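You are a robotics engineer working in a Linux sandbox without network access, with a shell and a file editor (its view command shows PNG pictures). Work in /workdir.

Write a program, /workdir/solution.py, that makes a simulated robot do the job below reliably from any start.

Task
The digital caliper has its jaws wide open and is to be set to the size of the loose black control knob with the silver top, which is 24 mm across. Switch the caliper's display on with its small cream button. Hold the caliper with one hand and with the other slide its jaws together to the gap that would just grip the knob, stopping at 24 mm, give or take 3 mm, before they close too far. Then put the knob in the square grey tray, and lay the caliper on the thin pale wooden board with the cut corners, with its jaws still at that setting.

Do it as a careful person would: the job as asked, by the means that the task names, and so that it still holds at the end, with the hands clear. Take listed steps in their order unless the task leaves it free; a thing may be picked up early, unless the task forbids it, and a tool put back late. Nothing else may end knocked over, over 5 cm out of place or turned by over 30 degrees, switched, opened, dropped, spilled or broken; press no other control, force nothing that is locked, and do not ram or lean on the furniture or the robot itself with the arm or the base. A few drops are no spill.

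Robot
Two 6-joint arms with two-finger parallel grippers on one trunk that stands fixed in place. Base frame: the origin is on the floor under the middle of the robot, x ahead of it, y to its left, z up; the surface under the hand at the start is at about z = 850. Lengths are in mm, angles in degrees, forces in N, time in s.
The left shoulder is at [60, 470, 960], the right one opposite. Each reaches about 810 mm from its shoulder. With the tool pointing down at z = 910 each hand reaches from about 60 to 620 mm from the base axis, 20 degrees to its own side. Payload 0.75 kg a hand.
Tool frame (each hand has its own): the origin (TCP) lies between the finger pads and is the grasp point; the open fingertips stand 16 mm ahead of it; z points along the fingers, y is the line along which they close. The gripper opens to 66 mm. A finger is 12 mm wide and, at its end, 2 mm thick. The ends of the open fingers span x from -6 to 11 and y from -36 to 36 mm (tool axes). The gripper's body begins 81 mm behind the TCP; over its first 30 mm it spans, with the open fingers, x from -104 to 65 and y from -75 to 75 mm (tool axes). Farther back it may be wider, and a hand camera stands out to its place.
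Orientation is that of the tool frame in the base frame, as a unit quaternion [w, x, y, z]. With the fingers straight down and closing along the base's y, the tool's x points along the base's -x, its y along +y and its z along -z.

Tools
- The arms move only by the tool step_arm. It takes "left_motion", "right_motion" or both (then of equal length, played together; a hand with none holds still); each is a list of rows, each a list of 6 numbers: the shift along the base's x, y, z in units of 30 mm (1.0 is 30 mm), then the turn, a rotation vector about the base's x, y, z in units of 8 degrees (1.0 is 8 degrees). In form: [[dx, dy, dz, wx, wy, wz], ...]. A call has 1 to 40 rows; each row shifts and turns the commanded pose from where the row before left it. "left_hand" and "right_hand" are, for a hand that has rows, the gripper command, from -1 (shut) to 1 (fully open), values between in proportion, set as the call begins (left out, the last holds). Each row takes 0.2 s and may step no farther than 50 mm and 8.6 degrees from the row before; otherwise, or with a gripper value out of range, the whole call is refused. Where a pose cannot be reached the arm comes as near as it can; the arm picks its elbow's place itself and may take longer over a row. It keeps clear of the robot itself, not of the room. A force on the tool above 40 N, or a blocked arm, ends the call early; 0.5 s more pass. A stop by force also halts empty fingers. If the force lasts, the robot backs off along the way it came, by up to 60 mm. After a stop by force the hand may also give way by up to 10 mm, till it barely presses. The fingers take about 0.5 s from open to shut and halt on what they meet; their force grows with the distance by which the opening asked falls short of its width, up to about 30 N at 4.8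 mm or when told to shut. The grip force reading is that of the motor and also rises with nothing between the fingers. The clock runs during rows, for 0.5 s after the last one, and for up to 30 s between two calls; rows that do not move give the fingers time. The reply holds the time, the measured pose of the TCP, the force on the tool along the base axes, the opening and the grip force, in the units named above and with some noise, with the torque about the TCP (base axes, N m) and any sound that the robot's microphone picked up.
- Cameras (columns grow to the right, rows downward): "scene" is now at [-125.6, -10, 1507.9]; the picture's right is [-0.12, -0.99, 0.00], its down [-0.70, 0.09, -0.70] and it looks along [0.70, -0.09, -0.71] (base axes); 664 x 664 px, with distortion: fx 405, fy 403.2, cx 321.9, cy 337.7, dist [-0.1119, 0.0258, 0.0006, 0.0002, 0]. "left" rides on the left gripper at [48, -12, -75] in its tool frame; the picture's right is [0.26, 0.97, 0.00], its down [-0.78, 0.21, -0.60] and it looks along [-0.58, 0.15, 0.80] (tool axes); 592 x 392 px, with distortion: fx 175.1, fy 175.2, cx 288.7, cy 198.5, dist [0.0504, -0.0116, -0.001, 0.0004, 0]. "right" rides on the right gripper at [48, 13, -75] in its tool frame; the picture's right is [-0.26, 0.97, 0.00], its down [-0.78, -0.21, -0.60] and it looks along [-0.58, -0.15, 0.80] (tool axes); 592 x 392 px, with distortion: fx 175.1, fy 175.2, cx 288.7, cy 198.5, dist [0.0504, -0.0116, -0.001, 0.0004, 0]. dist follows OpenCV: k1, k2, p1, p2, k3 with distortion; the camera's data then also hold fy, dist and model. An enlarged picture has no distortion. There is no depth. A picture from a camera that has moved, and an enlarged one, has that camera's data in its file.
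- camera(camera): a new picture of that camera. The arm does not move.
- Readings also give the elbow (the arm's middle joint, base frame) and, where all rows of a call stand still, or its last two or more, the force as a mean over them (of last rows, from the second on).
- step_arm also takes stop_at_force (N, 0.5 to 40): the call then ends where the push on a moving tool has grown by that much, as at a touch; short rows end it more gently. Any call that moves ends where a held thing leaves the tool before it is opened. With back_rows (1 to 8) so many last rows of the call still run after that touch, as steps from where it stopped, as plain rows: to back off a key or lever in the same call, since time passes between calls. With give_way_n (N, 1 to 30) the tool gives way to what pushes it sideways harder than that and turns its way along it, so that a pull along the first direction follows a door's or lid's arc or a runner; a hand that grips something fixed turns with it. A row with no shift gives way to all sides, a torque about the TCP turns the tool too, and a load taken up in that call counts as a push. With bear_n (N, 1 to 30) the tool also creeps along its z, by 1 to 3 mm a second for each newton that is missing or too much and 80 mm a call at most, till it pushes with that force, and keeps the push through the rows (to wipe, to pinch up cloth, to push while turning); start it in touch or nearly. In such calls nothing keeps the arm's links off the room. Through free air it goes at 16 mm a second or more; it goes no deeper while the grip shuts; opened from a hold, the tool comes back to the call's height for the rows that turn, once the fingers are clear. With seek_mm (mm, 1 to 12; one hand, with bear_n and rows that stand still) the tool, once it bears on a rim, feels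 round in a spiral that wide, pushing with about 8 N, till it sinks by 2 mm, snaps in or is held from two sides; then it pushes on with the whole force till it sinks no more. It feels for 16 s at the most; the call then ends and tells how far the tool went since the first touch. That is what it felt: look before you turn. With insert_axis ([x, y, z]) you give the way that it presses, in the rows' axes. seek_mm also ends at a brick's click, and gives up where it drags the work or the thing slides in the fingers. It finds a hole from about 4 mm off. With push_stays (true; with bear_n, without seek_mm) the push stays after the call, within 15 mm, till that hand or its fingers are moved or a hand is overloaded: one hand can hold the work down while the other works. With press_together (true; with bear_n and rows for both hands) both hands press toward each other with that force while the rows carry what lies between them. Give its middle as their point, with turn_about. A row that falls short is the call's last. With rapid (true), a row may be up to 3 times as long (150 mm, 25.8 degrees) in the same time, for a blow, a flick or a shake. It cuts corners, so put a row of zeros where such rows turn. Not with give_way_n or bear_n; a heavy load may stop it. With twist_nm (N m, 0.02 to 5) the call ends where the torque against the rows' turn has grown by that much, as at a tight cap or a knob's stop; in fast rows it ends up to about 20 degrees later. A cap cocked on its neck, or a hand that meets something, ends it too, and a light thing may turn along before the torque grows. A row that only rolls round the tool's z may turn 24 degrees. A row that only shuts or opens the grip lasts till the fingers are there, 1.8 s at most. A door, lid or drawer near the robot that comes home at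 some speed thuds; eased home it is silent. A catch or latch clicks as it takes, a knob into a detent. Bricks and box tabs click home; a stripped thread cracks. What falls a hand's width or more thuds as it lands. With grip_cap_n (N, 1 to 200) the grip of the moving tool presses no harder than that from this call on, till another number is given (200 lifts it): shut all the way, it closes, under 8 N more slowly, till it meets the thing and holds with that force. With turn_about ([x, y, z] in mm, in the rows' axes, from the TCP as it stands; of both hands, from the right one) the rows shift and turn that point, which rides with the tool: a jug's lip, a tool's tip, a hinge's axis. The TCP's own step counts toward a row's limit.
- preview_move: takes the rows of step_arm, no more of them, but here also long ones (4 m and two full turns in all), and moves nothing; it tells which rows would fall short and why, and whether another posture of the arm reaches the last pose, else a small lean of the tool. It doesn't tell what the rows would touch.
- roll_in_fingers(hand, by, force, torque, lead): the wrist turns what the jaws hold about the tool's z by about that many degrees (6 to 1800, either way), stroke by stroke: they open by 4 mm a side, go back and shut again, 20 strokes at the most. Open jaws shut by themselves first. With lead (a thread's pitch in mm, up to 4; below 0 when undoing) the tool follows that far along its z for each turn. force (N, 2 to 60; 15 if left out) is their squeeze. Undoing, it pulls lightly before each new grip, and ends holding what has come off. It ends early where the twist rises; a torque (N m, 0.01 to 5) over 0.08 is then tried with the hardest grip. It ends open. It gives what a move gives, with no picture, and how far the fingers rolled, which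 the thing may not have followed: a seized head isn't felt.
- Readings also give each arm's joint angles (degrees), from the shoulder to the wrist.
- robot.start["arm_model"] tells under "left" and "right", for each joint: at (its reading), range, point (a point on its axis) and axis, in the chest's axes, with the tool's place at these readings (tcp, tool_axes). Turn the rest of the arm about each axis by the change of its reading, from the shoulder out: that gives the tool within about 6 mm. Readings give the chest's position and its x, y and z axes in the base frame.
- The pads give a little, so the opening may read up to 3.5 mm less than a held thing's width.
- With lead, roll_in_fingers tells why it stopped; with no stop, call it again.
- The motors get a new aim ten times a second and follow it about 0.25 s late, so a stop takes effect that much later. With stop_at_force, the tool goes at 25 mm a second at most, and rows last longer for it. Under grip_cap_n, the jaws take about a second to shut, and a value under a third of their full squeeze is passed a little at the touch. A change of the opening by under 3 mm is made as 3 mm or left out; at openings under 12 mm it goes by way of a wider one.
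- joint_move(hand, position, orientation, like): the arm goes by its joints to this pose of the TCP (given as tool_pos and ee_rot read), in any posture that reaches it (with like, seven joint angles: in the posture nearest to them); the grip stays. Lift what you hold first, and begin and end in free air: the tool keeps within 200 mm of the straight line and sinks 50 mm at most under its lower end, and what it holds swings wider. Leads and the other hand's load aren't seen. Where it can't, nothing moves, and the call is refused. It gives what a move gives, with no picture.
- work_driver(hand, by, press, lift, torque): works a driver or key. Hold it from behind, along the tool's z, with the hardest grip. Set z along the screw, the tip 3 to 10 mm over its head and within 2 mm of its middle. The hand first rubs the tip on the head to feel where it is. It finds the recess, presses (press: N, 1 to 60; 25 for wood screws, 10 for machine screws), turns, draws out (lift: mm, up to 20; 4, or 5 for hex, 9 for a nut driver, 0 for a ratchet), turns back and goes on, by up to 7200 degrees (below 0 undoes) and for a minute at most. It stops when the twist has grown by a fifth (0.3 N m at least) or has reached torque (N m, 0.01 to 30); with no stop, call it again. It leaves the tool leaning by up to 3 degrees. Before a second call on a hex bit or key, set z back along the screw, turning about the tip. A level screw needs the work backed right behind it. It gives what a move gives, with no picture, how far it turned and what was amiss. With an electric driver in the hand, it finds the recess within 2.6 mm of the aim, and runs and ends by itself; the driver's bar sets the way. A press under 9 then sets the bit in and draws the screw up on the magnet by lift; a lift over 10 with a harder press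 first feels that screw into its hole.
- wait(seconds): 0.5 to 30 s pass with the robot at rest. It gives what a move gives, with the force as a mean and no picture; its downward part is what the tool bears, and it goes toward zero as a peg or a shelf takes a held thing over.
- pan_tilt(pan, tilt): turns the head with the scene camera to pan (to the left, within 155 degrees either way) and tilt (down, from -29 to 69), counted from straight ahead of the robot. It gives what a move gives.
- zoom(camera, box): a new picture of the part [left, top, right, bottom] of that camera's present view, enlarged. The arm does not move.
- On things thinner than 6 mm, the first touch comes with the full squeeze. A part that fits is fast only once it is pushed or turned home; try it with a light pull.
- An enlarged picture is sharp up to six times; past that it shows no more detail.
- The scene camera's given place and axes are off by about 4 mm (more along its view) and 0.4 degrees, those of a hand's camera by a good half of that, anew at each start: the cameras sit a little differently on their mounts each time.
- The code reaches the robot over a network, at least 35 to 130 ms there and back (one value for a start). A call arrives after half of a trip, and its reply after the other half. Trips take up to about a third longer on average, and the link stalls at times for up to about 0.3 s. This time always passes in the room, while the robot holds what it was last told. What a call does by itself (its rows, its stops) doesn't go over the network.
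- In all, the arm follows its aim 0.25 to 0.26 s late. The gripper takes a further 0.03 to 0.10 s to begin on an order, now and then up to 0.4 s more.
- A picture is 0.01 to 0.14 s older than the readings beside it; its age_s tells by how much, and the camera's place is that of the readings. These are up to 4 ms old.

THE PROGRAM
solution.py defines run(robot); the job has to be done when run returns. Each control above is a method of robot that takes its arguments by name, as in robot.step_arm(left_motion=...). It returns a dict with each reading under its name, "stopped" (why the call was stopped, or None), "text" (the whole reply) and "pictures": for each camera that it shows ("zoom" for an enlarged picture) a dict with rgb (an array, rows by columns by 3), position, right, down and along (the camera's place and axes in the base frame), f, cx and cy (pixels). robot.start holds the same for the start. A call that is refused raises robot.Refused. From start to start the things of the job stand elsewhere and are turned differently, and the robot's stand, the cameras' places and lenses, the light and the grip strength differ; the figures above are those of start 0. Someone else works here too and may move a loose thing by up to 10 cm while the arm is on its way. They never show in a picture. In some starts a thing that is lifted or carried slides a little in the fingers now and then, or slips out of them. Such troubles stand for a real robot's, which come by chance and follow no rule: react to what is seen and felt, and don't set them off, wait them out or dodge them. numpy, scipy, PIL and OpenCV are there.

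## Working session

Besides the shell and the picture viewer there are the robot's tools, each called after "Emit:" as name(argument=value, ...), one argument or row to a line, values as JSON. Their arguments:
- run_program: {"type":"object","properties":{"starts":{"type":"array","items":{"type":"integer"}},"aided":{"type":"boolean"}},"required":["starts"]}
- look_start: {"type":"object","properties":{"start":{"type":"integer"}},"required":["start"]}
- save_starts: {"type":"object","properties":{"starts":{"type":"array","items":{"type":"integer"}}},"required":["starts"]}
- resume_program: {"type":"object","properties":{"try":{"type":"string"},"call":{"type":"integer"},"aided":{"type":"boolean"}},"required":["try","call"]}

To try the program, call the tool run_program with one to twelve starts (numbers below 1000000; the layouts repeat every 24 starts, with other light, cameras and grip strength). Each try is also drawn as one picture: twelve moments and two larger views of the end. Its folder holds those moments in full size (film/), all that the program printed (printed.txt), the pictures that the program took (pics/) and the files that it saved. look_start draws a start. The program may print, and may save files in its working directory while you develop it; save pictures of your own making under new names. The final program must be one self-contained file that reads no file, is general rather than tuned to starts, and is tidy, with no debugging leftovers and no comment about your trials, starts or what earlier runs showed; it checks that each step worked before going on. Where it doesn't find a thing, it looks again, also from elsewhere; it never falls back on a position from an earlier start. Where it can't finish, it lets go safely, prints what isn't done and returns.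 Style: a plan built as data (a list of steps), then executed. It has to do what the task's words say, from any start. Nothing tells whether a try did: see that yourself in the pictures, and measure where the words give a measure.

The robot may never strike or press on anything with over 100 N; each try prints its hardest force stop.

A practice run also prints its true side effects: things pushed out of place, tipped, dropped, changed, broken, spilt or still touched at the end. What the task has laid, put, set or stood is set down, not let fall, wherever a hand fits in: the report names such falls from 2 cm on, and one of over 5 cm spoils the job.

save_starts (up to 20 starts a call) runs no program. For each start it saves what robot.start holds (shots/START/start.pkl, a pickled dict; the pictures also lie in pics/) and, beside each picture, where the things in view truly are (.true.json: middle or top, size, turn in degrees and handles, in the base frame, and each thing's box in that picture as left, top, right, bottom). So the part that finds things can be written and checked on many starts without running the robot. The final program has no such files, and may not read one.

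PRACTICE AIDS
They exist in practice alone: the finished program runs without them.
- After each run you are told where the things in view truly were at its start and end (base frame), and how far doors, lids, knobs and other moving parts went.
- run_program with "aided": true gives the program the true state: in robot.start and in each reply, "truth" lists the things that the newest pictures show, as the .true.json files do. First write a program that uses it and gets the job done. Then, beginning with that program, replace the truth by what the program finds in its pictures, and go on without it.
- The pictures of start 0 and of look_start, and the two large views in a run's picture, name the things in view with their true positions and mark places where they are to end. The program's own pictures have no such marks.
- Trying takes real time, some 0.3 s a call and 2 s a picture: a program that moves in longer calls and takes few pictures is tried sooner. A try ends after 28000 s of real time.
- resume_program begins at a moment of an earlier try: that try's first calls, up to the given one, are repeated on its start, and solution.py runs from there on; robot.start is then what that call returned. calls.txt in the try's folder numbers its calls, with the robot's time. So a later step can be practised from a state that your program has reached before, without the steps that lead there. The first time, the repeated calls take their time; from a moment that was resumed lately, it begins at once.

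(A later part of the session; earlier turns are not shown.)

Emit:
run_program(
  starts=[0],
  aided=true,
)

```text
start 0: the program ran to its end; ended at 5 s after 11 calls; force stops 0; side effects: none; picture: runs/003_start0/film.png
truly, at the start (base frame, mm): digital caliper middle [347.0, -24.0, 853.0], turned -90.0 degrees; caliper slider middle [359.0, -20.0, 857.0], slid to 70.0 (shut 0.0, open 149.0); spare control knob middle [450.0, 100.0, 857.0], turned -90.0 degrees; grey tray top [480.0, 200.0, 854.0], turned -90.0 degrees; maple cover blank middle [291.0, -307.0, 854.0], turned 19.0 degrees; grey tray middle [480.0, 200.0, 862.0], turned -90.0 degrees; soldering jig middle [540.0, 20.0, 864.0], turned -75.0 degrees; pot nut spanner middle [480.0, 325.0, 851.0], turned -88.0 degrees; white guitar pick middle [528.0, 295.0, 851.0], turned -86.0 degrees; orange guitar pick middle [528.0, 335.0, 851.0], turned -122.0 degrees; steel bridge plate middle [645.0, 10.0, 857.0], turned -98.0 degrees
truly, at the end (base frame, mm): caliper power button middle [350.0, -22.0, 864.0], slid to -0.0 (shut 0.0, open 1.0); digital caliper middle [347.0, -24.0, 853.0], turned -90.0 degrees; caliper slider middle [359.0, -20.0, 857.0], slid to 70.0 (shut 0.0, open 149.0); spare control knob middle [450.0, 100.0, 857.0], turned -90.0 degrees; grey tray top [480.0, 200.0, 854.0], turned -90.0 degrees; maple cover blank middle [291.0, -307.0, 854.0], turned 19.0 degrees; soldering jig middle [540.0, 20.0, 864.0], turned -75.0 degrees; grey tray middle [480.0, 200.0, 862.0], turned -90.0 degrees; steel bridge plate middle [645.0, 10.0, 857.0], turned -98.0 degrees; pot nut spanner middle [480.0, 325.0, 851.0], turned -88.0 degrees; white guitar pick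 middle [528.0, 295.0, 851.0], turned -86.0 degrees; orange guitar pick middle [528.0, 335.0, 851.0], turned -122.0 degrees; large sanding block middle [725.0, 25.0, 864.0], turned -84.0 degrees; yellow applicator sponge middle [740.0, -100.0, 860.0]; white applicator sponge middle [740.0, -185.0, 860.0]; brass wire brush middle [532.0, 519.0, 862.0], turned -98.0 degrees
truly, parts that move: caliper slider slides from 0 (shut) to 149 (open) mm: 70 at the start, 70 to 70 on the way, 70 at the end; caliper power button slides from 0 (shut) to 1 (open) mm: -0 at the start, -0 to -0 on the way, -0 at the end
0.0, 0.0, 1.0]]
head pan, tilt: [-7.0, 45.2]
[{'name': 'caliper power button', 'centre': [350.0, -22.0, 864.0], 'handles': [[350.0, -22.0, 865.0]], 'moves': 'slides', 'axis': [0.0, 0.0, -1.0], 'now': -0.0, 'shut_open': [0.0, 1.0]}, {'name': 'digital caliper', 'centre': [347.0, -24.0, 853.0], 'size': [231.0, 69.0, 6.0], 'yaw': -90.0, 'tilt': 0, 'foot_top_z': [850.0, 856.0]}, {'name': 'caliper slider', 'centre': [359.0, -20.0, 857.0], 'handles': [[360.0, -35.0, 858.0]], 'moves': 'slides', 'axis': [0.0, -1.0, 0.0], 'now': 70.0, 'shut_open': [0.0, 149.0]}, {'name': 'spare control knob', 'centre': [450.0, 100.0, 857.0], 'size': [24.0, 24.0, 14.0], 'yaw': -90.0, 'tilt': 0, 'foot_top_z': [850.0, 864.0]}, {'name': 'grey tray', 'top': [480.0, 200.0, 854.0], 'size': [104.0, 94.0], 'yaw': -90.0}, {'name': 'maple cover blank', 'centre': [291.0, -307.0, 854.0], 'size': [152.0, 99.0, 8.0], 'yaw': 19.0, 'tilt': 0, 'foot_top_z': [850.0, 858.0]}, {'name': 'soldering jig', 'centre': [540.0, 20.0, 864.0], 'size': [100.0, 70.0, 29.0], 'yaw': -75.0, 'tilt': 0, 'foot_top_z': [850.0, 879.0]}, {'name': 'grey tray', 'centre': [480.0, 200.0, 862.0], 'size': [110.0, 100.0, 25.0], 'yaw': -90.0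, 'tilt': 0, 'foot_top_z': [850.0, 875.0]}, {'name': 'steel bridge plate', 'centre': [645.0, 10.0, 857.0], 'size': [80.0, 48.0, 15.0], 'yaw': -98.0, 'tilt': 0, 'foot_top_z': [850.0, 865.0]}, {'name': 'pot nut spanner', 'centre': [480.0, 325.0, 851.0], 'size': [120.0, 22.0, 3.0], 'yaw': -88.0, 'tilt': 0, 'foot_top_z': [850.0, 853.0]}, {'name': 'white guitar pick', 'centre': [528.0, 295.0, 851.0], 'size': [30.0, 24.0, 1.0], 'yaw': -86.0, 'tilt': 0, 'foot_top_z': [850.0, 851.0]}, {'name': 'orange guitar pick', 'centre': [528.0, 335.0, 851.0], 'size': [30.0, 24.0, 1.0], 'yaw': -122.0, 'tilt': 0, 'foot_top_z': [850.0, 851.0]}, {'name': 'large sanding block', 'centre': [725.0, 25.0, 864.0], 'size': [90.0, 56.0, 28.0], 'yaw': -84.0, 'tilt': 0, 'foot_top_z': [850.0, 878.0]}, {'name': 'yellow applicator sponge', 'centre': [740.0, -100.0, 860.0], 'corners': [[770.0, -86.0, 861.0], [725.0, -70.0, 861.0], [710.0, -115.0, 861.0], [755.0, -130.0, 861.0]], 'top_z': 871.0}, {'name': 'white applicator sponge', 'centre': [740.0, -185.0, 860.0], 'corners': [[770.0, -171.0, 861.0], [725.0, -155.0, 861.0], [710.0, -200.0, 861.0], [755.0, -215.0, 861.0]], 'top_z': 871.0}, {'name': 'brass wire brush', 'centre': [532.0, 519.0, 862.0], 'size': [210.0, 22.0, 23.0], 'yaw': -98.0, 'tilt': 0, 'foot_top_z': [850.0, 873.0]}]
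```

```bash
cd /workdir && ls -R runs/003_start0 | head -60; cat runs/003_start0/calls.txt; cut -c1-600 runs/003_start0/printed.txt
```

```text
runs/003_start0:
calls.txt
film
film.png
pics
printed.txt
solution.py

runs/003_start0/film:
00_0s.png
01_0s.png
02_0s.png
03_5s.png
04_5s.png
05_5s.png
06_5s.png
07_5s.png
08_5s.png
09_5s.png
10_5s.png
11_5s.png

runs/003_start0/pics:
000_left.json
000_left.png
000_right.json
000_right.png
000_scene.json
000_scene.png
001_zoom.json
001_zoom.png
002_zoom.json
002_zoom.png
004_right.json
004_right.png
005_zoom.json
005_zoom.png
006_zoom.json
006_zoom.png
008_right.json
008_right.png
009_zoom.json
009_zoom.png
010_scene.json
010_scene.png
011_zoom.json
011_zoom.png
1 0.1 s zoom
2 0.2 s zoom
3 2.9 s step_arm
4 3.0 s camera
5 3.1 s zoom
6 3.1 s zoom
7 4.7 s step_arm
8 4.8 s camera
9 4.9 s zoom
10 5.0 s camera
11 5.1 s zoom
[{'name': 'digital caliper', 'centre': [347.0, -24.0, 853.0], 'size': [231.0, 69.0, 6.0], 'yaw': -90.0, 'tilt': 0, 'foot_top_z': [850.0, 856.0]}, {'name': 'caliper slider', 'centre': [359.0, -20.0, 857.0], 'handles': [[360.0, -35.0, 858.0]], 'moves': 'slides', 'axis': [0.0, -1.0, 0.0], 'now': 70.0, 'shut_open': [0.0, 149.0]}, {'name': 'spare control knob', 'centre': [450.0, 100.0, 857.0], 'size': [24.0, 24.0, 14.0], 'yaw': -90.0, 'tilt': 0, 'foot_top_z': [850.0, 864.0]}, {'name': 'grey tray', 'top': [480.0, 200.0, 854.0], 'size': [104.0, 94.0], 'yaw': -90.0}, {'name': 'maple cover blank', 'cen
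{'position': array([-125.6,  -10. , 1507.9]), 'right': array([-0.1215, -0.9926,  0.    ]), 'down': array([-0.7043,  0.0862, -0.7047]), 'along': array([ 0.6995, -0.0856, -0.7095]), 'f': 1878.8, 'cx': 440.6, 'cy': 26.9, 'age_s': 0.05, 'rgb': (664, 664, 3)}
4.64 times; it has an f, cx and cy of its own
dict_keys(['stopped', 'text', '4.64 times; it has an f, cx and cy of its own', 'truth', 'pictures'])
clock: 2.9
left_tool_pos: [277.9, 265.0, 1092.3]
left_ee_rot: [-0.005, 0.0, 1.0, 0.005]
left_force: [8.7, -9.6, 6.2]
left_moment: [0.12, 0.02, 0.02]
left_width: 65.9
left_grasp_force: 0.0
left_joint angles: [43.3, -10.6, 0.0, 95.6, 0.0, 95.9, 43.2]
left_elbow: [61.9, 467.9, 1266.0]
right_tool_pos: [346.5, -33.9, 930.7]
right_ee_rot: [-0.003, -0.001, 1.0, -0.006]
right_force: [-9.4, -14.0, -1.0]
right_moment: [-0.23, 0.24, -0.08]
right_width: 65.9
right_grasp_force: 0.0
right_joint angles: [56.7, 36.6, 0.0, 60.1, 0.0, 84.1, 56.6]
right_elbow: [183.9, -280.1, 1165.1]
left joints allow a turn about the tool's z of: [210.0, -130.0]
right joints allow a turn about the tool's z of: [110.0, -230.0]
chest position: [0.0, 0.2, 960.0]
chest axes: [[1.0, 0.0, 0.0], [0.0, 1.0, 0.0], [0.0, 0.0, 1.0]]
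head pan, tilt: [-7.0, 45.2]
dict_keys([])
taken
{'position': array([ 298.8,  -21.6, 1005.4]), 'right': array([ 0.2551,  0.9668, -0.012 ]), 'down': array([ 0.7795, -0.1983,  0.5942]), 'along': array([ 0.5721, -0.1609, -0.8043]), 'f': 697.1, 'cx': 256.1, 'cy': 366.7, 'age_s': 0.024, 'rgb': (393, 592, 3)}
3.98 times; it has an f, cx and cy of its own
clock: 4.7
left_tool_pos: [277.7, 265.2, 1092.2]
left_ee_rot: [-0.007, 0.0, 1.0, 0.004]
left_force: [8.6, -8.4, 3.0]
left_mean force: [7.96, -8.65, 4.13]
left_moment: [-0.09, -0.25, 0.04]
left_width: 65.9
left_grasp_force: 0.0
left_joint angles: [43.2, -10.6, 0.0, 95.7, 0.2, 95.9, 43.1]
left_elbow: [61.9, 467.9, 1266.0]
right_tool_pos: [349.5, -31.3, 904.5]
right_ee_rot: [0.0, -0.001, 1.0, -0.001]
right_force: [-0.2, 1.3, 4.7]
right_mean force: [0.22, 1.8, 4.66]
right_moment: [-0.32, 0.1, -0.03]
right_width: 0.0
right_grasp_force: 21.0
right_joint angles: [56.6, 37.9, 0.0, 62.9, 0.0, 79.3, 56.5]
right_elbow: [187.0, -277.0, 1160.1]
right joints allow a turn about the tool's z of: [110.0, -230.0]
chest position: [0.0, 0.2, 960.0]
chest axes: [[1.0, 0.0, 0.0], [0.0, 1.0, 0.0], [0.0, 0.0, 1.0]]
head pan, tilt: [-7.0, 45.2]
[{'name': 'caliper power button', 'centre': [350.0, -22.0, 864.0], 'handles': [[350.0, -22.0, 865.0]], 'moves': 'slides', 'axis': [0.0, 0.0, -1.0], 'now': -0.0, 'shut_open': [0.0, 1.0]}, {'name': 'digital caliper', 'centre': [347.0, -24.0, 853.0], 'size': [231.0, 69.0, 6.0], 'yaw': -90.0, 'tilt': 0, 'foot_top_z': [850.0, 856.0]}, {'name': 'caliper slider', 'centre': [359.0, -20.0, 857.0], 'handles': [[360.0, -35.0, 858.0]], 'moves': 'slides', 'axis': [0.0, -1.0, 0.0], 'now': 70.0, 'shut_open': [0.0, 149.0]}, {'name': 'spare control knob', 'centre': [450.0, 100.0, 857.0], 'size': [24.0, 24.0, 1
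```

View /workdir/runs/003_start0/pics/001_zoom.png

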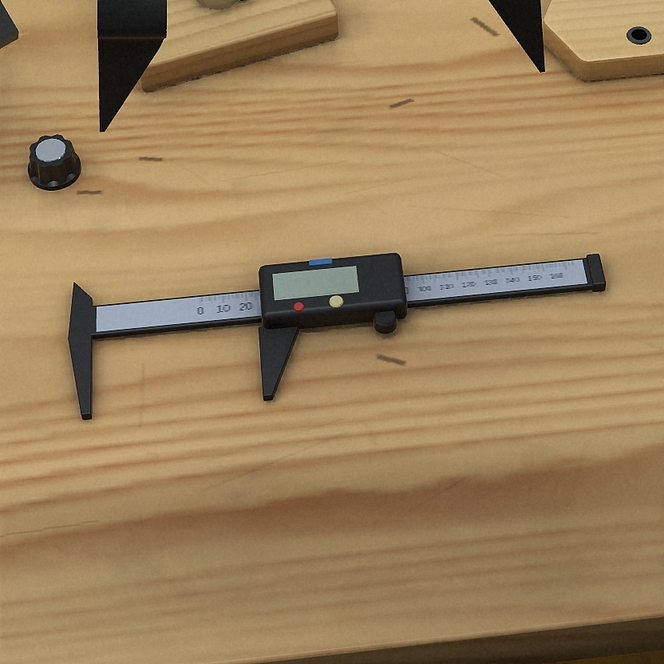

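View /workdir/runs/003_start0/pics/002_zoom.png

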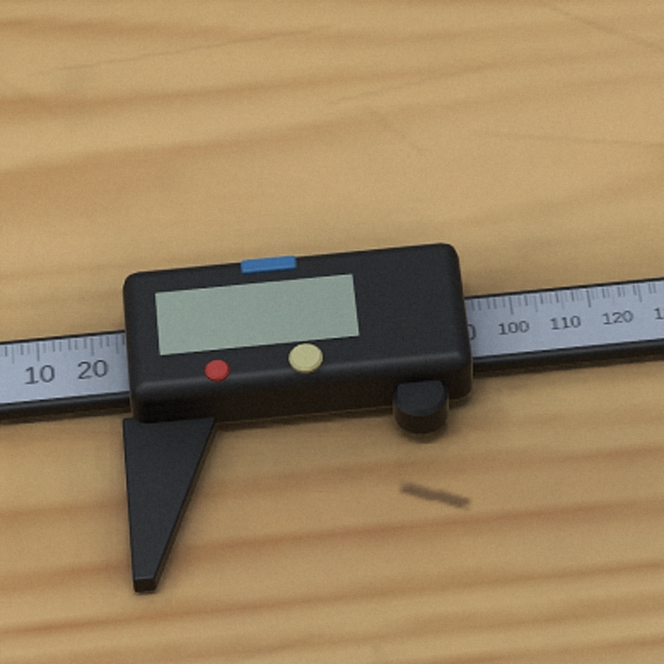

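```bash
cd /workdir && mkdir -p dev && cat > dev/mont.py <<'E'
import sys
from PIL import Image, ImageDraw
# usage: mont.py out cols scale files...
out,cols,sc=sys.argv[1],int(sys.argv[2]),float(sys.argv[3])
fs=sys.argv[4:]
ims=[Image.open(f).convert('RGB') for f in fs]
ims=[i.resize((int(i.width*sc),int(i.height*sc)),Image.LANCZOS) for i in ims]
w=max(i.width for i in ims);h=max(i.height for i in ims)
rows=(len(ims)+cols-1)//cols
m=Image.new('RGB',(w*cols,h*rows))
for k,i in enumerate(ims):
    ImageDraw.Draw(i).text((3,3),'/'.join(fs[k].replace('/pics','').split('/')[-2:]),fill=(255,0,255))
    m.paste(i,((k%cols)*w,(k//cols)*h))
m.save(out)
E
cd runs/003_start0/pics; python3 ../../../dev/mont.py /tmp/a.png 2 1.3 004_right.png 005_zoom.png 006_zoom.png 008_right.png 009_zoom.png
```

```text
(no output)
```

View /tmp/a.png

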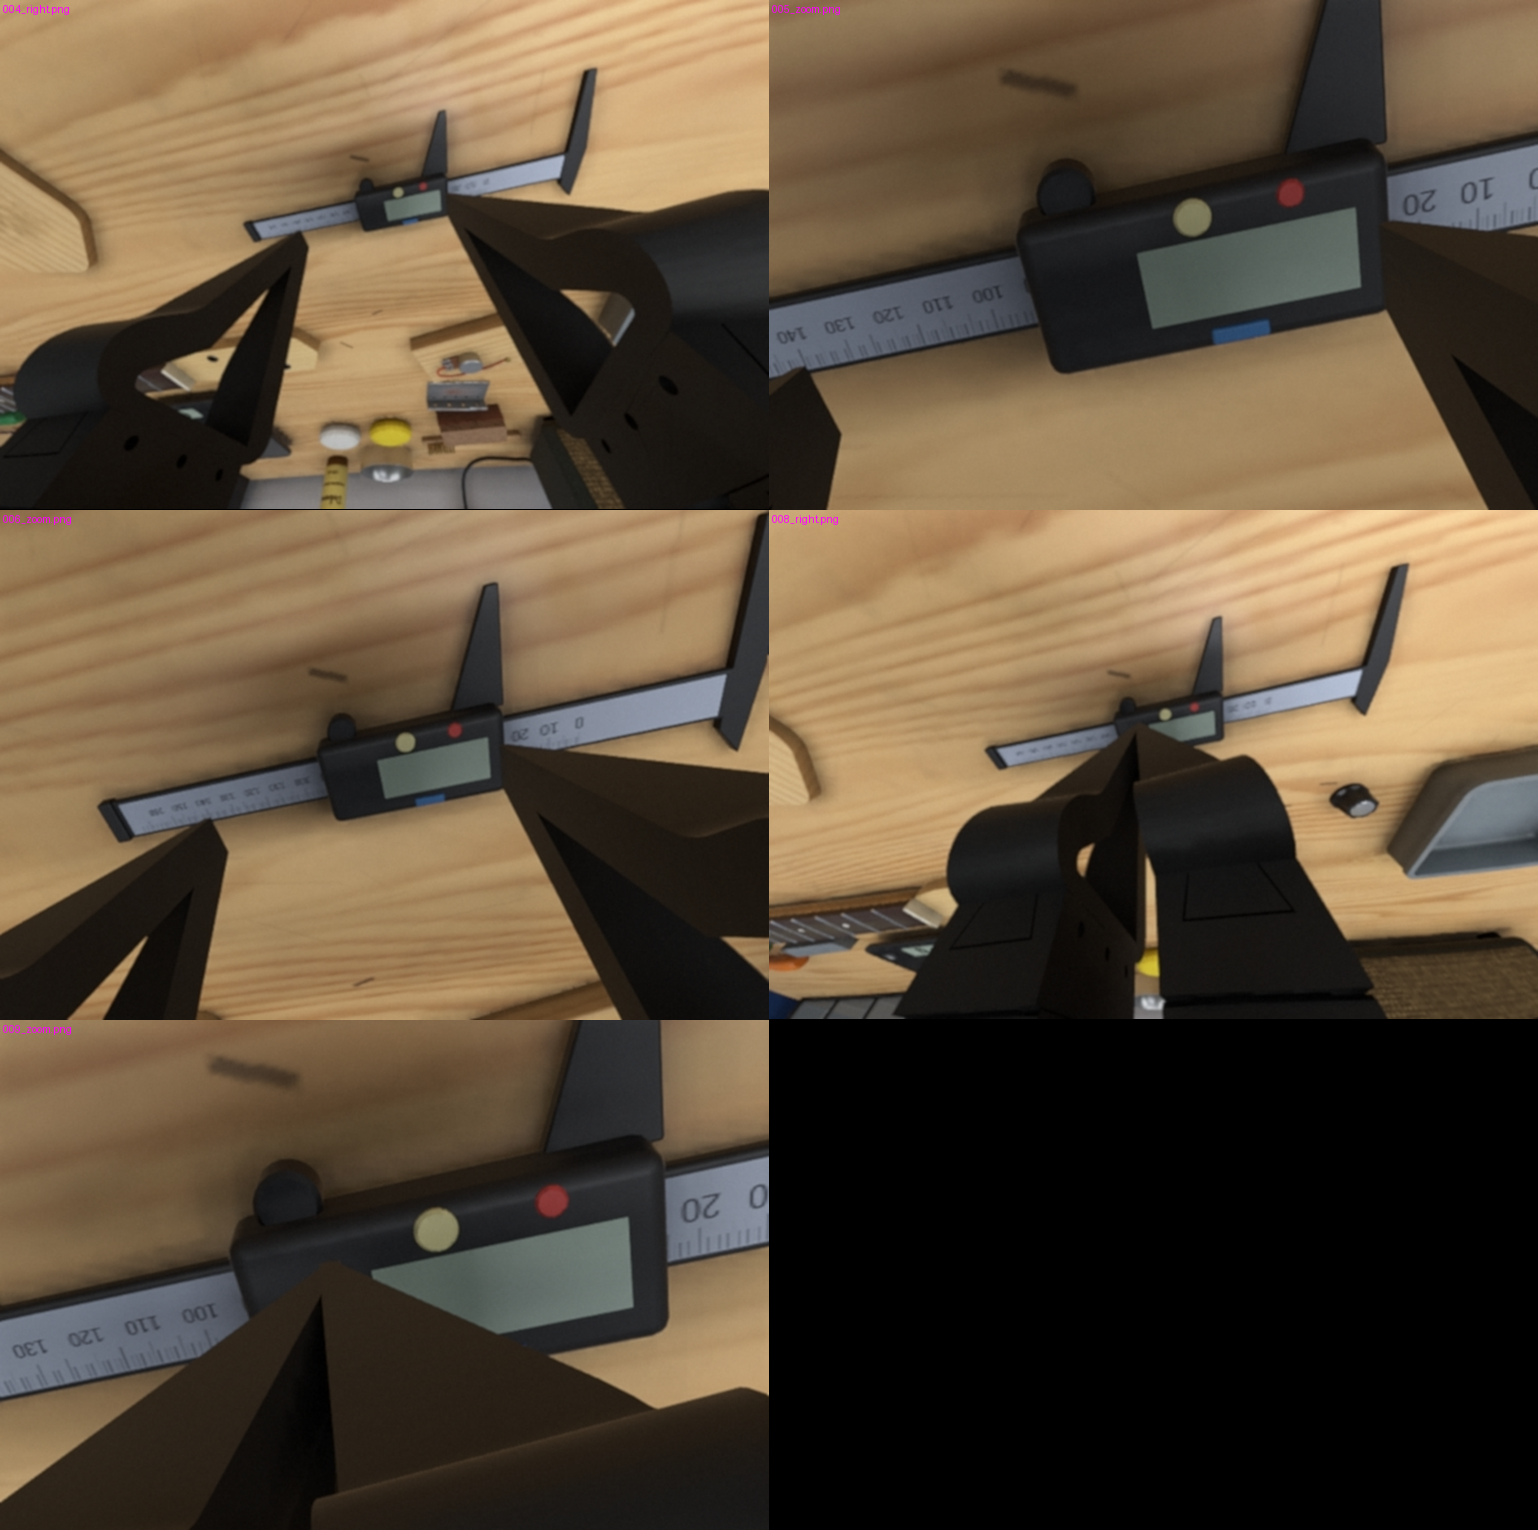

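View /workdir/runs/003_start0/film.png

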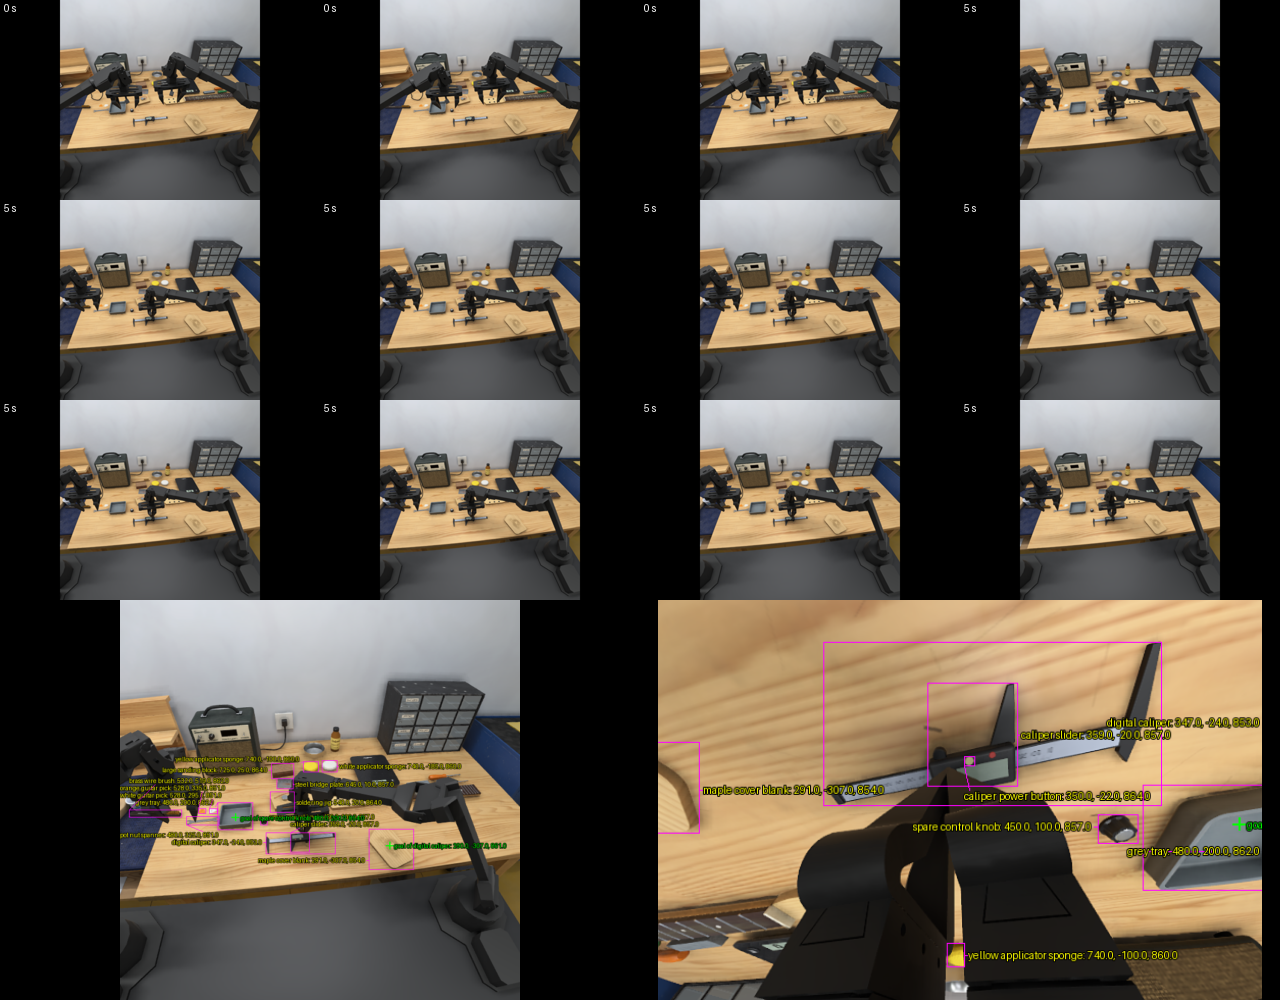

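```bash
cd /workdir && cat > dev/base.py <<'E'
import numpy as np, pickle
from scipy.spatial.transform import Rotation as Rot

def proj(p, P):
    d = np.array(P,float)-p['position']
    x,y,z = d@p['right'], d@p['down'], d@p['along']
    x=x/z; y=y/z
    k=p.get('dist',np.zeros(5)); r2=x*x+y*y
    s=1+k[0]*r2+k[1]*r2*r2
    return np.array([p['cx']+p['f']*x*s, p['cy']+p.get('fy',p['f'])*y*s]).T
def q2R(q): return Rot.from_quat([q[1],q[2],q[3],q[0]]).as_matrix()
def down(camdir, tilt=0):
    a=np.radians(camdir)
    x=np.array([np.cos(a),np.sin(a),0]); z=np.array([0,0,-1.]); y=np.cross(z,x)
    return np.c_[x,y,z]@Rot.from_euler('y',tilt,degrees=True).as_matrix()
class Rig:
    def __init__(s,robot):
        s.r=robot; s.last=robot.start
        s.cmd={h:(np.array(robot.start[h+'_tool_pos']),q2R(robot.start[h+'_ee_rot'])) for h in('left','right')}
        s.pic=dict(robot.start['pictures']); s.log=[]
    def rows(s,h,p,R,n):
        p0,R0=s.cmd[h]
        w=Rot.from_matrix(R@R0.T).as_rotvec(degrees=True)
        return [list((np.array(p)-p0)/30/n)+list(w/8/n)]*n
    def go(s,h,p,R=None,step=25,hold=2,grip=None,**kw):
        p0,R0=s.cmd[h]
        if R is None: R=R0
        ang=np.degrees(Rot.from_matrix(R@R0.T).magnitude())
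        n=int(max(1,np.ceil(np.linalg.norm(np.array(p)-p0)/step),np.ceil(ang/8)))
        a={h+'_motion':s.rows(h,p,R,n)+[[0]*6]*hold}
        if grip is not None: a[h+'_hand']=grip
        s.last=r=s.r.step_arm(**a,**kw)
        s.cmd[h]=(np.array(p,float),R)
        e=Rot.from_matrix(q2R(r[h+'_ee_rot'])@R.T).as_rotvec(degrees=True)
        print(h,'go',np.round(p,1),'err',np.round(np.array(r[h+'_tool_pos'])-p,1),np.round(e,1),'F',r[h+'_force'],'w',r[h+'_width'],'j',r[h+'_joint angles'],r['stopped'])
        return r
    def cam(s,c,tag=''):
        r=s.r.camera(camera=c); s.pic[c]=p=r['pictures'][c]
        s.log.append((tag,c,p,{k:v for k,v in s.last.items() if k!='pictures'},r.get('truth')))
        return p
    def zoom(s,c,P,half,tag=''):
        u=proj(s.pic[c],P); h,w=s.pic[c]['rgb'].shape[:2]
        hy=half*h/w
        r=s.r.zoom(camera=c,box=[int(u[0]-half),int(u[1]-hy),int(u[0]+half),int(u[1]+hy)])
        p=r['pictures']['zoom']
        s.log.append((tag,c+'zoom',p,{k:v for k,v in s.last.items() if k!='pictures'},r.get('truth')))
        return p
    def save(s): pickle.dump(s.log,open('log.pkl','wb'))
E
cat dev/base.py > solution.py; cat >> solution.py <<'E'
def run(robot):
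    g=Rig(robot)
    g.go('left',[280,300,1080],down(180))
    g.go('right',[350,-60,960],down(270))
    g.cam('scene'); g.zoom('scene',[350,-60,1050],100)
    g.cam('right','a')
    g.go('right',[350,-60,960],down(180))
    g.zoom('scene',[350,-60,1050],100)
    g.cam('right','b')
    g.go('right',[360,-30,910],down(180))
    g.cam('right','c'); g.zoom('right',[355,-20,860],150,'c')
    g.go('right',[410,-30,900],down(180))
    g.cam('right','d'); g.zoom('right',[355,-20,860],150,'d')
    g.go('right',[410,60,900],down(180))
    g.cam('right','e'); g.zoom('right',[355,60,860],150,'e')
    g.go('right',[410,-100,900],down(180))
    g.cam('right','f'); g.zoom('right',[355,-110,860],150,'f')
    g.go('right',[360,-30,900],down(180,-30))
    g.cam('right','g'); g.zoom('right',[355,-20,860],150,'g')
    g.go('right',[360,-30,900],down(270,0))
    g.cam('right','h'); g.zoom('right',[355,-20,860],150,'h')
    g.go('right',[360,-60,900],down(270,-30))
    g.cam('right','i'); g.zoom('right',[355,-20,860],150,'i')
    g.go('right',[360,-125,900],down(270,-30))
    g.cam('right','j');
    g.go('left',[360,100,1000],down(90,-30))
    r=robot.preview_move(left_motion=g.rows('left',[360,-20,900],down(90,-30),10)); print(r['text']); print(r.keys())
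    g.go('left',[360,20,900],down(90,-30))
    g.cam('left','k'); g.zoom('left',[355,-20,860],150,'k')
    g.zoom('scene',[350,-60,950],130)
    g.go('left',[360,-20,900],down(90,-30))
    print(g.last['text'])
    g.zoom('scene',[350,-60,950],130)
    g.cam('left','l'); g.cam('right','l')
    g.save()
E
```

```text
(no output)
```

Emit:
run_program(
  starts=[0],
)

```text
start 0: the program crashed; ended at 14 s after 14 calls; force stops 0; side effects: none; picture: runs/004_start0/film.png
truly, at the start (base frame, mm): digital caliper middle [347.0, -24.0, 853.0], turned -90.0 degrees; caliper slider middle [359.0, -20.0, 857.0], slid to 70.0 (shut 0.0, open 149.0); spare control knob middle [450.0, 100.0, 857.0], turned -90.0 degrees; grey tray top [480.0, 200.0, 854.0], turned -90.0 degrees; maple cover blank middle [291.0, -307.0, 854.0], turned 19.0 degrees; grey tray middle [480.0, 200.0, 862.0], turned -90.0 degrees; soldering jig middle [540.0, 20.0, 864.0], turned -75.0 degrees; pot nut spanner middle [480.0, 325.0, 851.0], turned -88.0 degrees; white guitar pick middle [528.0, 295.0, 851.0], turned -86.0 degrees; orange guitar pick middle [528.0, 335.0, 851.0], turned -122.0 degrees; steel bridge plate middle [645.0, 10.0, 857.0], turned -98.0 degrees
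truly, at the end (base frame, mm): caliper power button middle [350.0, -22.0, 864.0], slid to -0.0 (shut 0.0, open 1.0); digital caliper middle [347.0, -24.0, 853.0], turned -90.0 degrees; caliper slider middle [359.0, -20.0, 857.0], slid to 70.0 (shut 0.0, open 149.0); spare control knob middle [450.0, 100.0, 857.0], turned -90.0 degrees; grey tray top [480.0, 200.0, 854.0], turned -90.0 degrees; maple cover blank middle [291.0, -307.0, 854.0], turned 19.0 degrees; soldering jig middle [540.0, 20.0, 864.0], turned -75.0 degrees; grey tray middle [480.0, 200.0, 862.0], turned -90.0 degrees; steel bridge plate middle [645.0, 10.0, 857.0], turned -98.0 degrees; pot nut spanner middle [480.0, 325.0, 851.0], turned -88.0 degrees; large sanding block middle [725.0, 25.0, 864.0], turned -84.0 degrees; white guitar pick middle [528.0, 295.0, 851.0], turned -86.0 degrees; orange guitar pick middle [528.0, 335.0, 851.0], turned -122.0 degrees; yellow applicator sponge middle [740.0, -100.0, 860.0]; white applicator sponge middle [740.0, -185.0, 860.0]; brass wire brush middle [532.0, 519.0, 862.0], turned -98.0 degrees
truly, parts that move: caliper slider slides from 0 (shut) to 149 (open) mm: 70 at the start, 70 to 70 on the way, 70 at the end; amplifier volume knob turns from 0 (shut) to 300 (open) degrees: 0 at the start, 0 to 0 on the way, 0 at the end; caliper power button slides from 0 (shut) to 1 (open) mm: -0 at the start, -0 to -0 on the way, -0 at the end
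left go [ 280  300 1080] err [ 0.3 -0.3  1.9] [0.3 0.8 0.3] F [8.8, -8.1, 6.2] w 65.9 j [37.6, -14.7, 0.0, 101.6, 0.3, 93.9, 37.8] None
right go [350 -60 960] err [-2.9 -2.7  1.1] [-0.2  1.5  0. ] F [-11.2, -15.0, -3.2] w 65.9 j [54.4, 30.5, 0.0, 64.8, 1.1, 85.8, -35.7] None
right go [350 -60 960] err [-0.8 -1.4 -4.6] [-0.2  0.2  0.3] F [-0.4, -0.9, -1.0] w 65.9 j [54.7, 30.5, 0.0, 65.8, 0.1, 84.0, 54.3] None
right go [360 -30 910] err [-1.6 -5.2  2.1] [-0.1  0.1  0.2] F [-9.5, -17.4, -1.2] w 65.9 j [55.5, 38.1, 0.0, 61.1, 0.1, 81.0, 55.3] None
right go [410 -30 900] err [-2.9 -1.7  0.8] [ 0.2 -0.   0.1] F [-16.4, -20.6, -2.9] w 65.9 j [51.6, 46.8, 0.0, 47.3, 0.2, 85.8, 51.4] None
Traceback (most recent call last):
  File "solution.py", line 61, in run
    g.cam('right','d'); g.zoom('right',[355,-20,860],150,'d')
                        ~~~~~~^^^^^^^^^^^^^^^^^^^^^^^^^^^^^^^
  File "solution.py", line 44, in zoom
    r=s.r.zoom(camera=c,box=[int(u[0]-half),int(u[1]-hy),int(u[0]+half),int(u[1]+hy)])
Refused: -43 is not a number from 0 to 392
```

```bash
cd /workdir && python3 - <<'E'
for f in ['dev/base.py','solution.py']:
    t=open(f).read()
    t=t.replace("        hy=half*h/w\n","        hy=half*h/w\n        u=np.clip(u,[half,hy],[w-half,h-hy])\n")
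    open(f,'w').write(t)
E
```

```text
(no output)
```

Emit:
run_program(
  starts=[0],
  aided=true,
)

```text
start 0: the program ran to its end; ended at 34 s after 41 calls; force stops 0; side effects: none; picture: runs/005_start0/film.png
truly, at the start (base frame, mm): digital caliper middle [347.0, -24.0, 853.0], turned -90.0 degrees; caliper slider middle [359.0, -20.0, 857.0], slid to 70.0 (shut 0.0, open 149.0); spare control knob middle [450.0, 100.0, 857.0], turned -90.0 degrees; grey tray top [480.0, 200.0, 854.0], turned -90.0 degrees; maple cover blank middle [291.0, -307.0, 854.0], turned 19.0 degrees; grey tray middle [480.0, 200.0, 862.0], turned -90.0 degrees; soldering jig middle [540.0, 20.0, 864.0], turned -75.0 degrees; pot nut spanner middle [480.0, 325.0, 851.0], turned -88.0 degrees; white guitar pick middle [528.0, 295.0, 851.0], turned -86.0 degrees; orange guitar pick middle [528.0, 335.0, 851.0], turned -122.0 degrees; steel bridge plate middle [645.0, 10.0, 857.0], turned -98.0 degrees
truly, at the end (base frame, mm): caliper power button middle [366.0, -91.0, 864.0], slid to -0.0 (shut 0.0, open 1.0); digital caliper middle [364.0, -92.0, 853.0], turned -92.0 degrees; caliper slider middle [375.0, -89.0, 857.0], slid to 70.0 (shut 0.0, open 149.0); spare control knob middle [450.0, 100.0, 857.0], turned -90.0 degrees; grey tray top [480.0, 200.0, 854.0], turned -90.0 degrees; maple cover blank middle [291.0, -307.0, 854.0], turned 19.0 degrees; soldering jig middle [540.0, 20.0, 864.0], turned -75.0 degrees; grey tray middle [480.0, 200.0, 862.0], turned -90.0 degrees; steel bridge plate middle [645.0, 10.0, 857.0], turned -98.0 degrees; spare guitar neck middle [505.0, -453.0, 863.0], turned -90.0 degrees; pot nut spanner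 middle [480.0, 325.0, 851.0], turned -88.0 degrees; large sanding block middle [725.0, 25.0, 864.0], turned -84.0 degrees; kitchen scale middle [680.0, -370.0, 859.0], turned -90.0 degrees; white applicator sponge middle [740.0, -185.0, 860.0]; yellow applicator sponge middle [740.0, -100.0, 860.0]; long fret stone middle [575.0, -535.0, 856.0], turned -86.0 degrees
truly, parts that move: caliper slider slides from 0 (shut) to 149 (open) mm: 70 at the start, 70 to 70 on the way, 70 at the end; amplifier volume knob turns from 0 (shut) to 300 (open) degrees: 0 at the start, 0 to 0 on the way, 0 at the end; caliper power button slides from 0 (shut) to 1 (open) mm: -0 at the start, -0 to -0 on the way, -0 at the end; kitchen scale tare button slides from 0 (shut) to 2 (open) mm: -0 at the start, -0 to -0 on the way, -0 at the end
 go [360 -30 910] err [-1.4 -3.4  2.1] [ 0.1 -0.1  0.1] F [-11.9, -17.7, -1.8] w 65.9 j [55.7, 38.2, 0.0, 60.9, 0.0, 80.8, 55.6] None
right go [410 -30 900] err [-3.  -1.7  0.7] [ 0.1 -0.2  0. ] F [-17.1, -20.6, -3.1] w 65.9 j [51.6, 46.7, 0.0, 47.5, 0.0, 85.6, 51.6] None
right go [410  60 900] err [  0.3 -56.2  -0.8] [ 0.1 -0.1  0.1] F [-8.6, -12.8, -0.1] w 65.9 j [53.5, 62.7, 0.0, 16.8, 0.0, 100.3, 53.4] None
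right go [ 410 -100  900] err [ -3.2 -55.6 -12.8] [-1.   1.3  0.1] F [13.4, 13.2, -2.4] w 65.9 j [42.2, 28.1, 0.0, 83.3, 0.1, 70.1, 42.0] None
right go [360 -30 900] err [ -2.  -56.6  -9.8] [-1.3  0.5  0.1] F [7.0, 12.6, -2.7] w 65.9 j [62.7, 23.5, 0.0, 96.0, -34.3, 52.4, 81.6] None
right go [360 -30 900] err [ -3.3 -55.9   1.6] [ 0.1  1.2 -0.4] F [-11.2, -13.8, -1.5] w 65.9 j [51.9, 29.9, 0.0, 77.3, 1.1, 73.5, -38.1] None
right go [360 -60 900] err [ -3.6 -56.1 -10.6] [-0.9  2.8  0.6] F [12.0, 10.8, -3.5] w 65.9 j [40.1, 17.8, 0.0, 105.4, 34.6, 44.9, -72.1] None
right go [ 360 -125  900] err [ -2.5 -54.4  -6.1] [-0.6  2.5  0.4] F [8.5, 7.7, -4.8] w 65.9 j [32.2, 11.4, 0.0, 114.3, 37.2, 46.3, -82.0] None
left go [ 360  100 1000] err [-3.5  4.9  0.2] [ 0.2  1.6 -0.4] F [-10.0, 9.6, -1.4] w 65.9 j [41.4, 10.0, 0.0, 93.8, 26.8, 59.6, -58.9] None
every row is in reach
dict_keys(['stopped', 'text', 'every row is in reach', 'truth', 'pictures'])
left go [360  20 900] err [-3.2  7.4  0.8] [ 0.2  1.6 -0.8] F [-10.2, 12.4, 2.4] w 65.9 j [48.6, 26.4, 0.0, 88.9, 28.9, 46.5, -58.5] None
left go [360 -20 900] err [-0.9  5.3  0.2] [-0.2  1.4 -0.4] F [-11.7, 15.3, -1.2] w 65.9 j [51.7, 32.3, 0.0, 78.9, 26.2, 48.3, -52.5] None
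clock: 33.8
left_tool_pos: [359.1, -14.7, 900.2]
left_ee_rot: [0.175, 0.683, 0.683, -0.193]
left_force: [-11.7, 15.3, -1.2]
left_mean force: [-11.24, 13.99, -0.54]
left_moment: [-0.35, -0.27, 0.16]
left_width: 65.9
left_grasp_force: 0.0
left_joint angles: [51.7, 32.3, 0.0, 78.9, 26.2, 48.3, -52.5]
left_elbow: [191.0, 305.0, 1182.1]
right_tool_pos: [356.8, -180.0, 894.4]
right_ee_rot: [0.165, -0.682, 0.686, 0.196]
right_force: [6.5, 5.0, -4.4]
right_mean force: [6.94, 5.29, -4.52]
right_moment: [-0.04, -0.22, -0.08]
right_width: 65.9
right_grasp_force: 0.0
right_joint angles: [32.1, 11.2, 0.0, 114.4, 37.3, 46.4, -82.0]
right_elbow: [159.1, -408.0, 1242.8]
left joints allow a turn about the tool's z of: [120.0, -220.0]
chest position: [0.0, 0.2, 960.0]
chest axes: [[1.0, 0.0, 0.0], [0.0, 1.0, 0.0], [0.0, 0.0, 1.0]]
head pan, tilt: [-7.0, 45.2]
```

```bash
cd /workdir/runs/005_start0; ls . pics | tr '\n' ' '; cd pics; python3 ../../../dev/mont.py /tmp/a.png 2 1 004_zoom.png 007_zoom.png 036_zoom.png 039_zoom.png
```

```text
.: calls.txt film film.png log.pkl pics printed.txt solution.py  pics: 000_left.json 000_left.png 000_right.json 000_right.png 000_scene.json 000_scene.png 004_scene.json 004_scene.png 005_zoom.json 005_zoom.png 006_right.json 006_right.png 008_zoom.json 008_zoom.png 009_right.json 009_right.png 012_right.json 012_right.png 013_zoom.json 013_zoom.png 015_right.json 015_right.png 016_zoom.json 016_zoom.png 018_right.json 018_right.png 019_zoom.json 019_zoom.png 022_right.json 022_right.png 023_zoom.json 023_zoom.png 025_right.json 025_right.png 026_zoom.json 026_zoom.png 029_right.json 029_right.png 030_zoom.json 030_zoom.png 032_right.json 032_right.png 033_zoom.json 033_zoom.png 035_right.json 035_right.png 040_left.json 040_left.png 041_zoom.json 041_zoom.png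 042_zoom.json 042_zoom.png 044_zoom.json 044_zoom.png 045_left.json 045_left.png 046_right.json 046_right.png Traceback (most recent call last):
  File "/workdir/runs/005_start0/pics/../../../dev/mont.py", line 6, in <module>
    ims=[Image.open(f).convert('RGB') for f in fs]
         ~~~~~~~~~~^^^
    fp = builtins.open(filename, "rb")
FileNotFoundError: [Errno 2] No such file or directory: '004_zoom.png'
```

View /tmp/a.png

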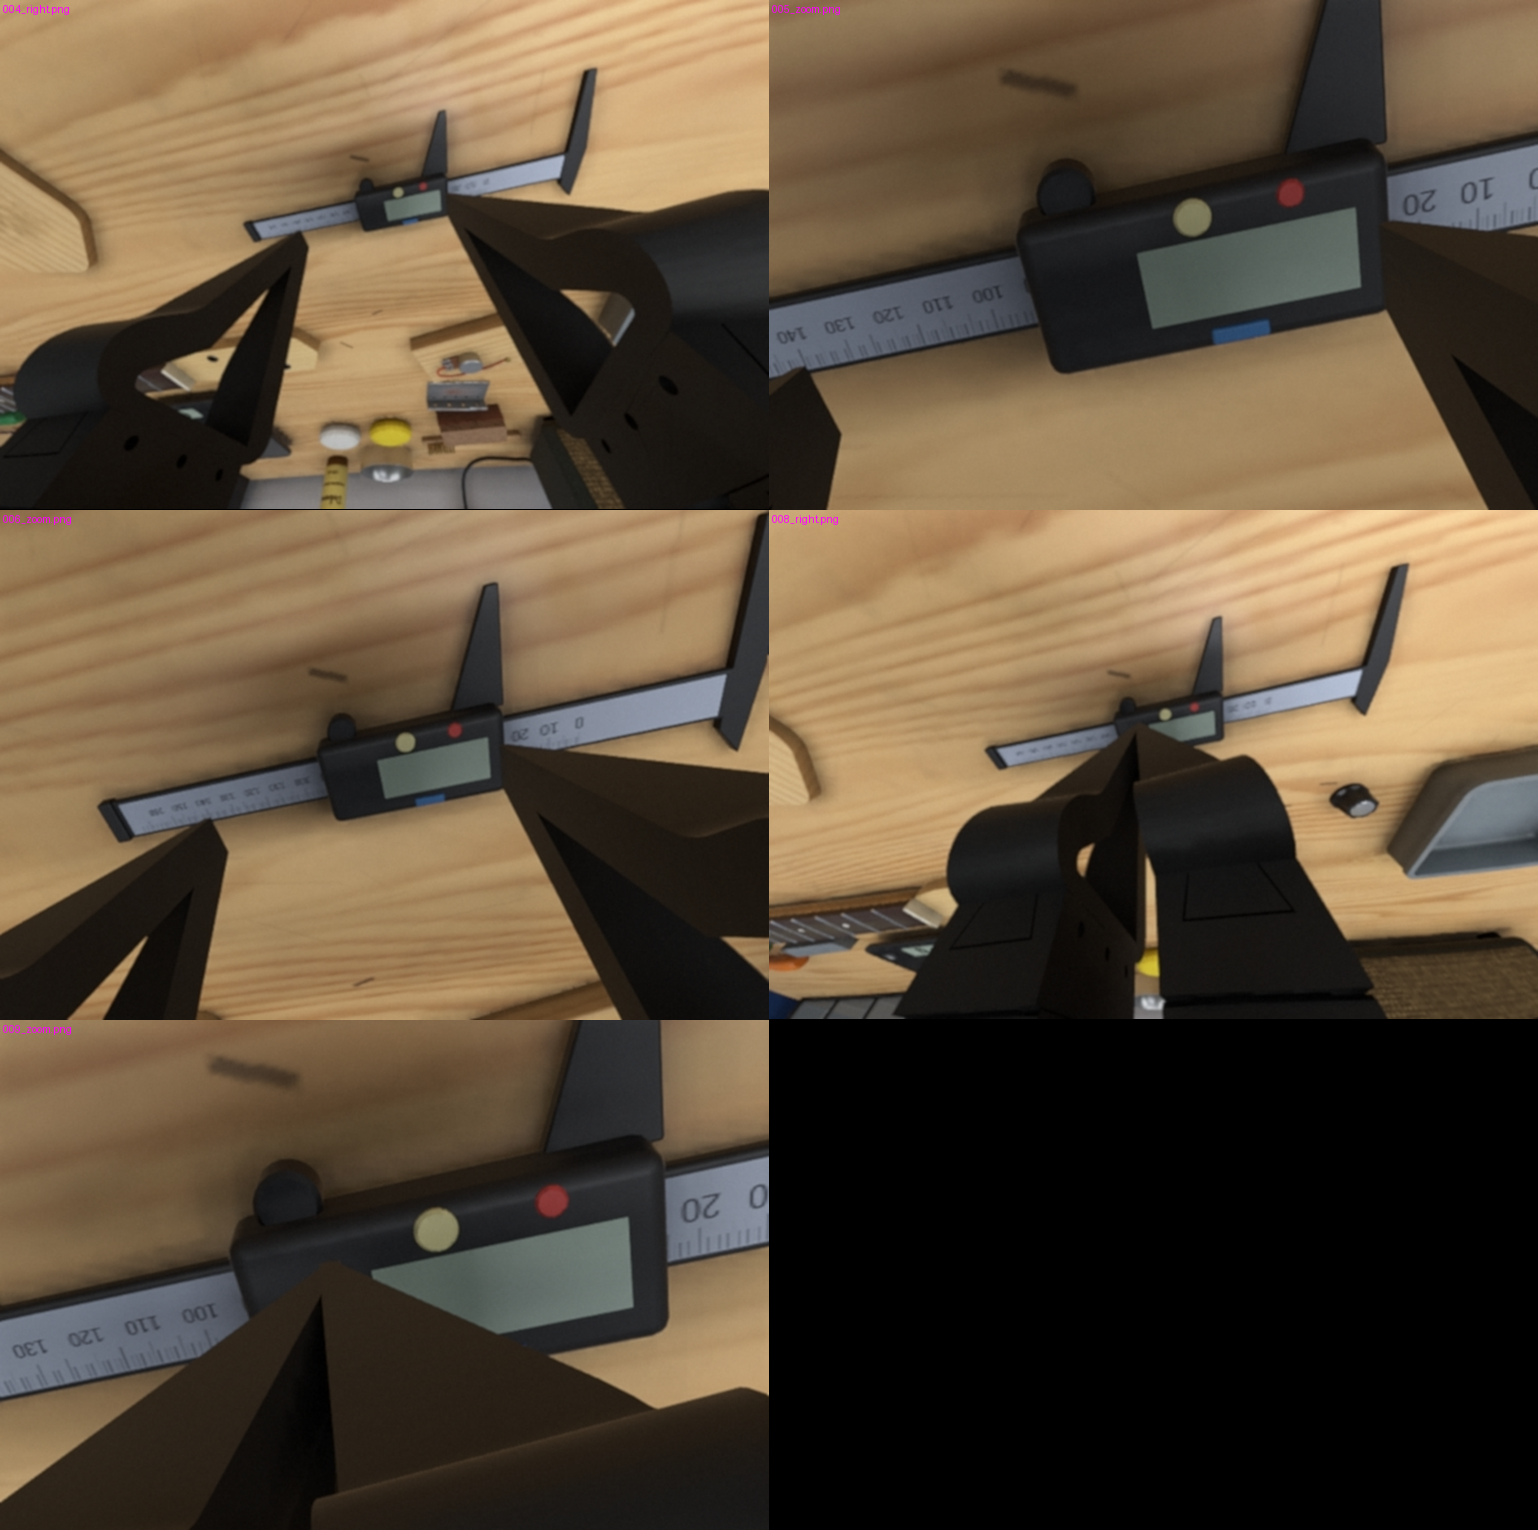

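```bash
cd /workdir/runs/005_start0/pics; python3 ../../../dev/mont.py /tmp/a.png 2 1 005_zoom.png 008_zoom.png 042_zoom.png 044_zoom.png;  python3 ../../../dev/mont.py /tmp/b.png 3 0.9 006_right.png 012_right.png 015_right.png 018_right.png 022_right.png 025_right.png 029_right.png 032_right.png 035_right.png 040_left.png 045_left.png 046_right.png
```

```text
(no output)
```

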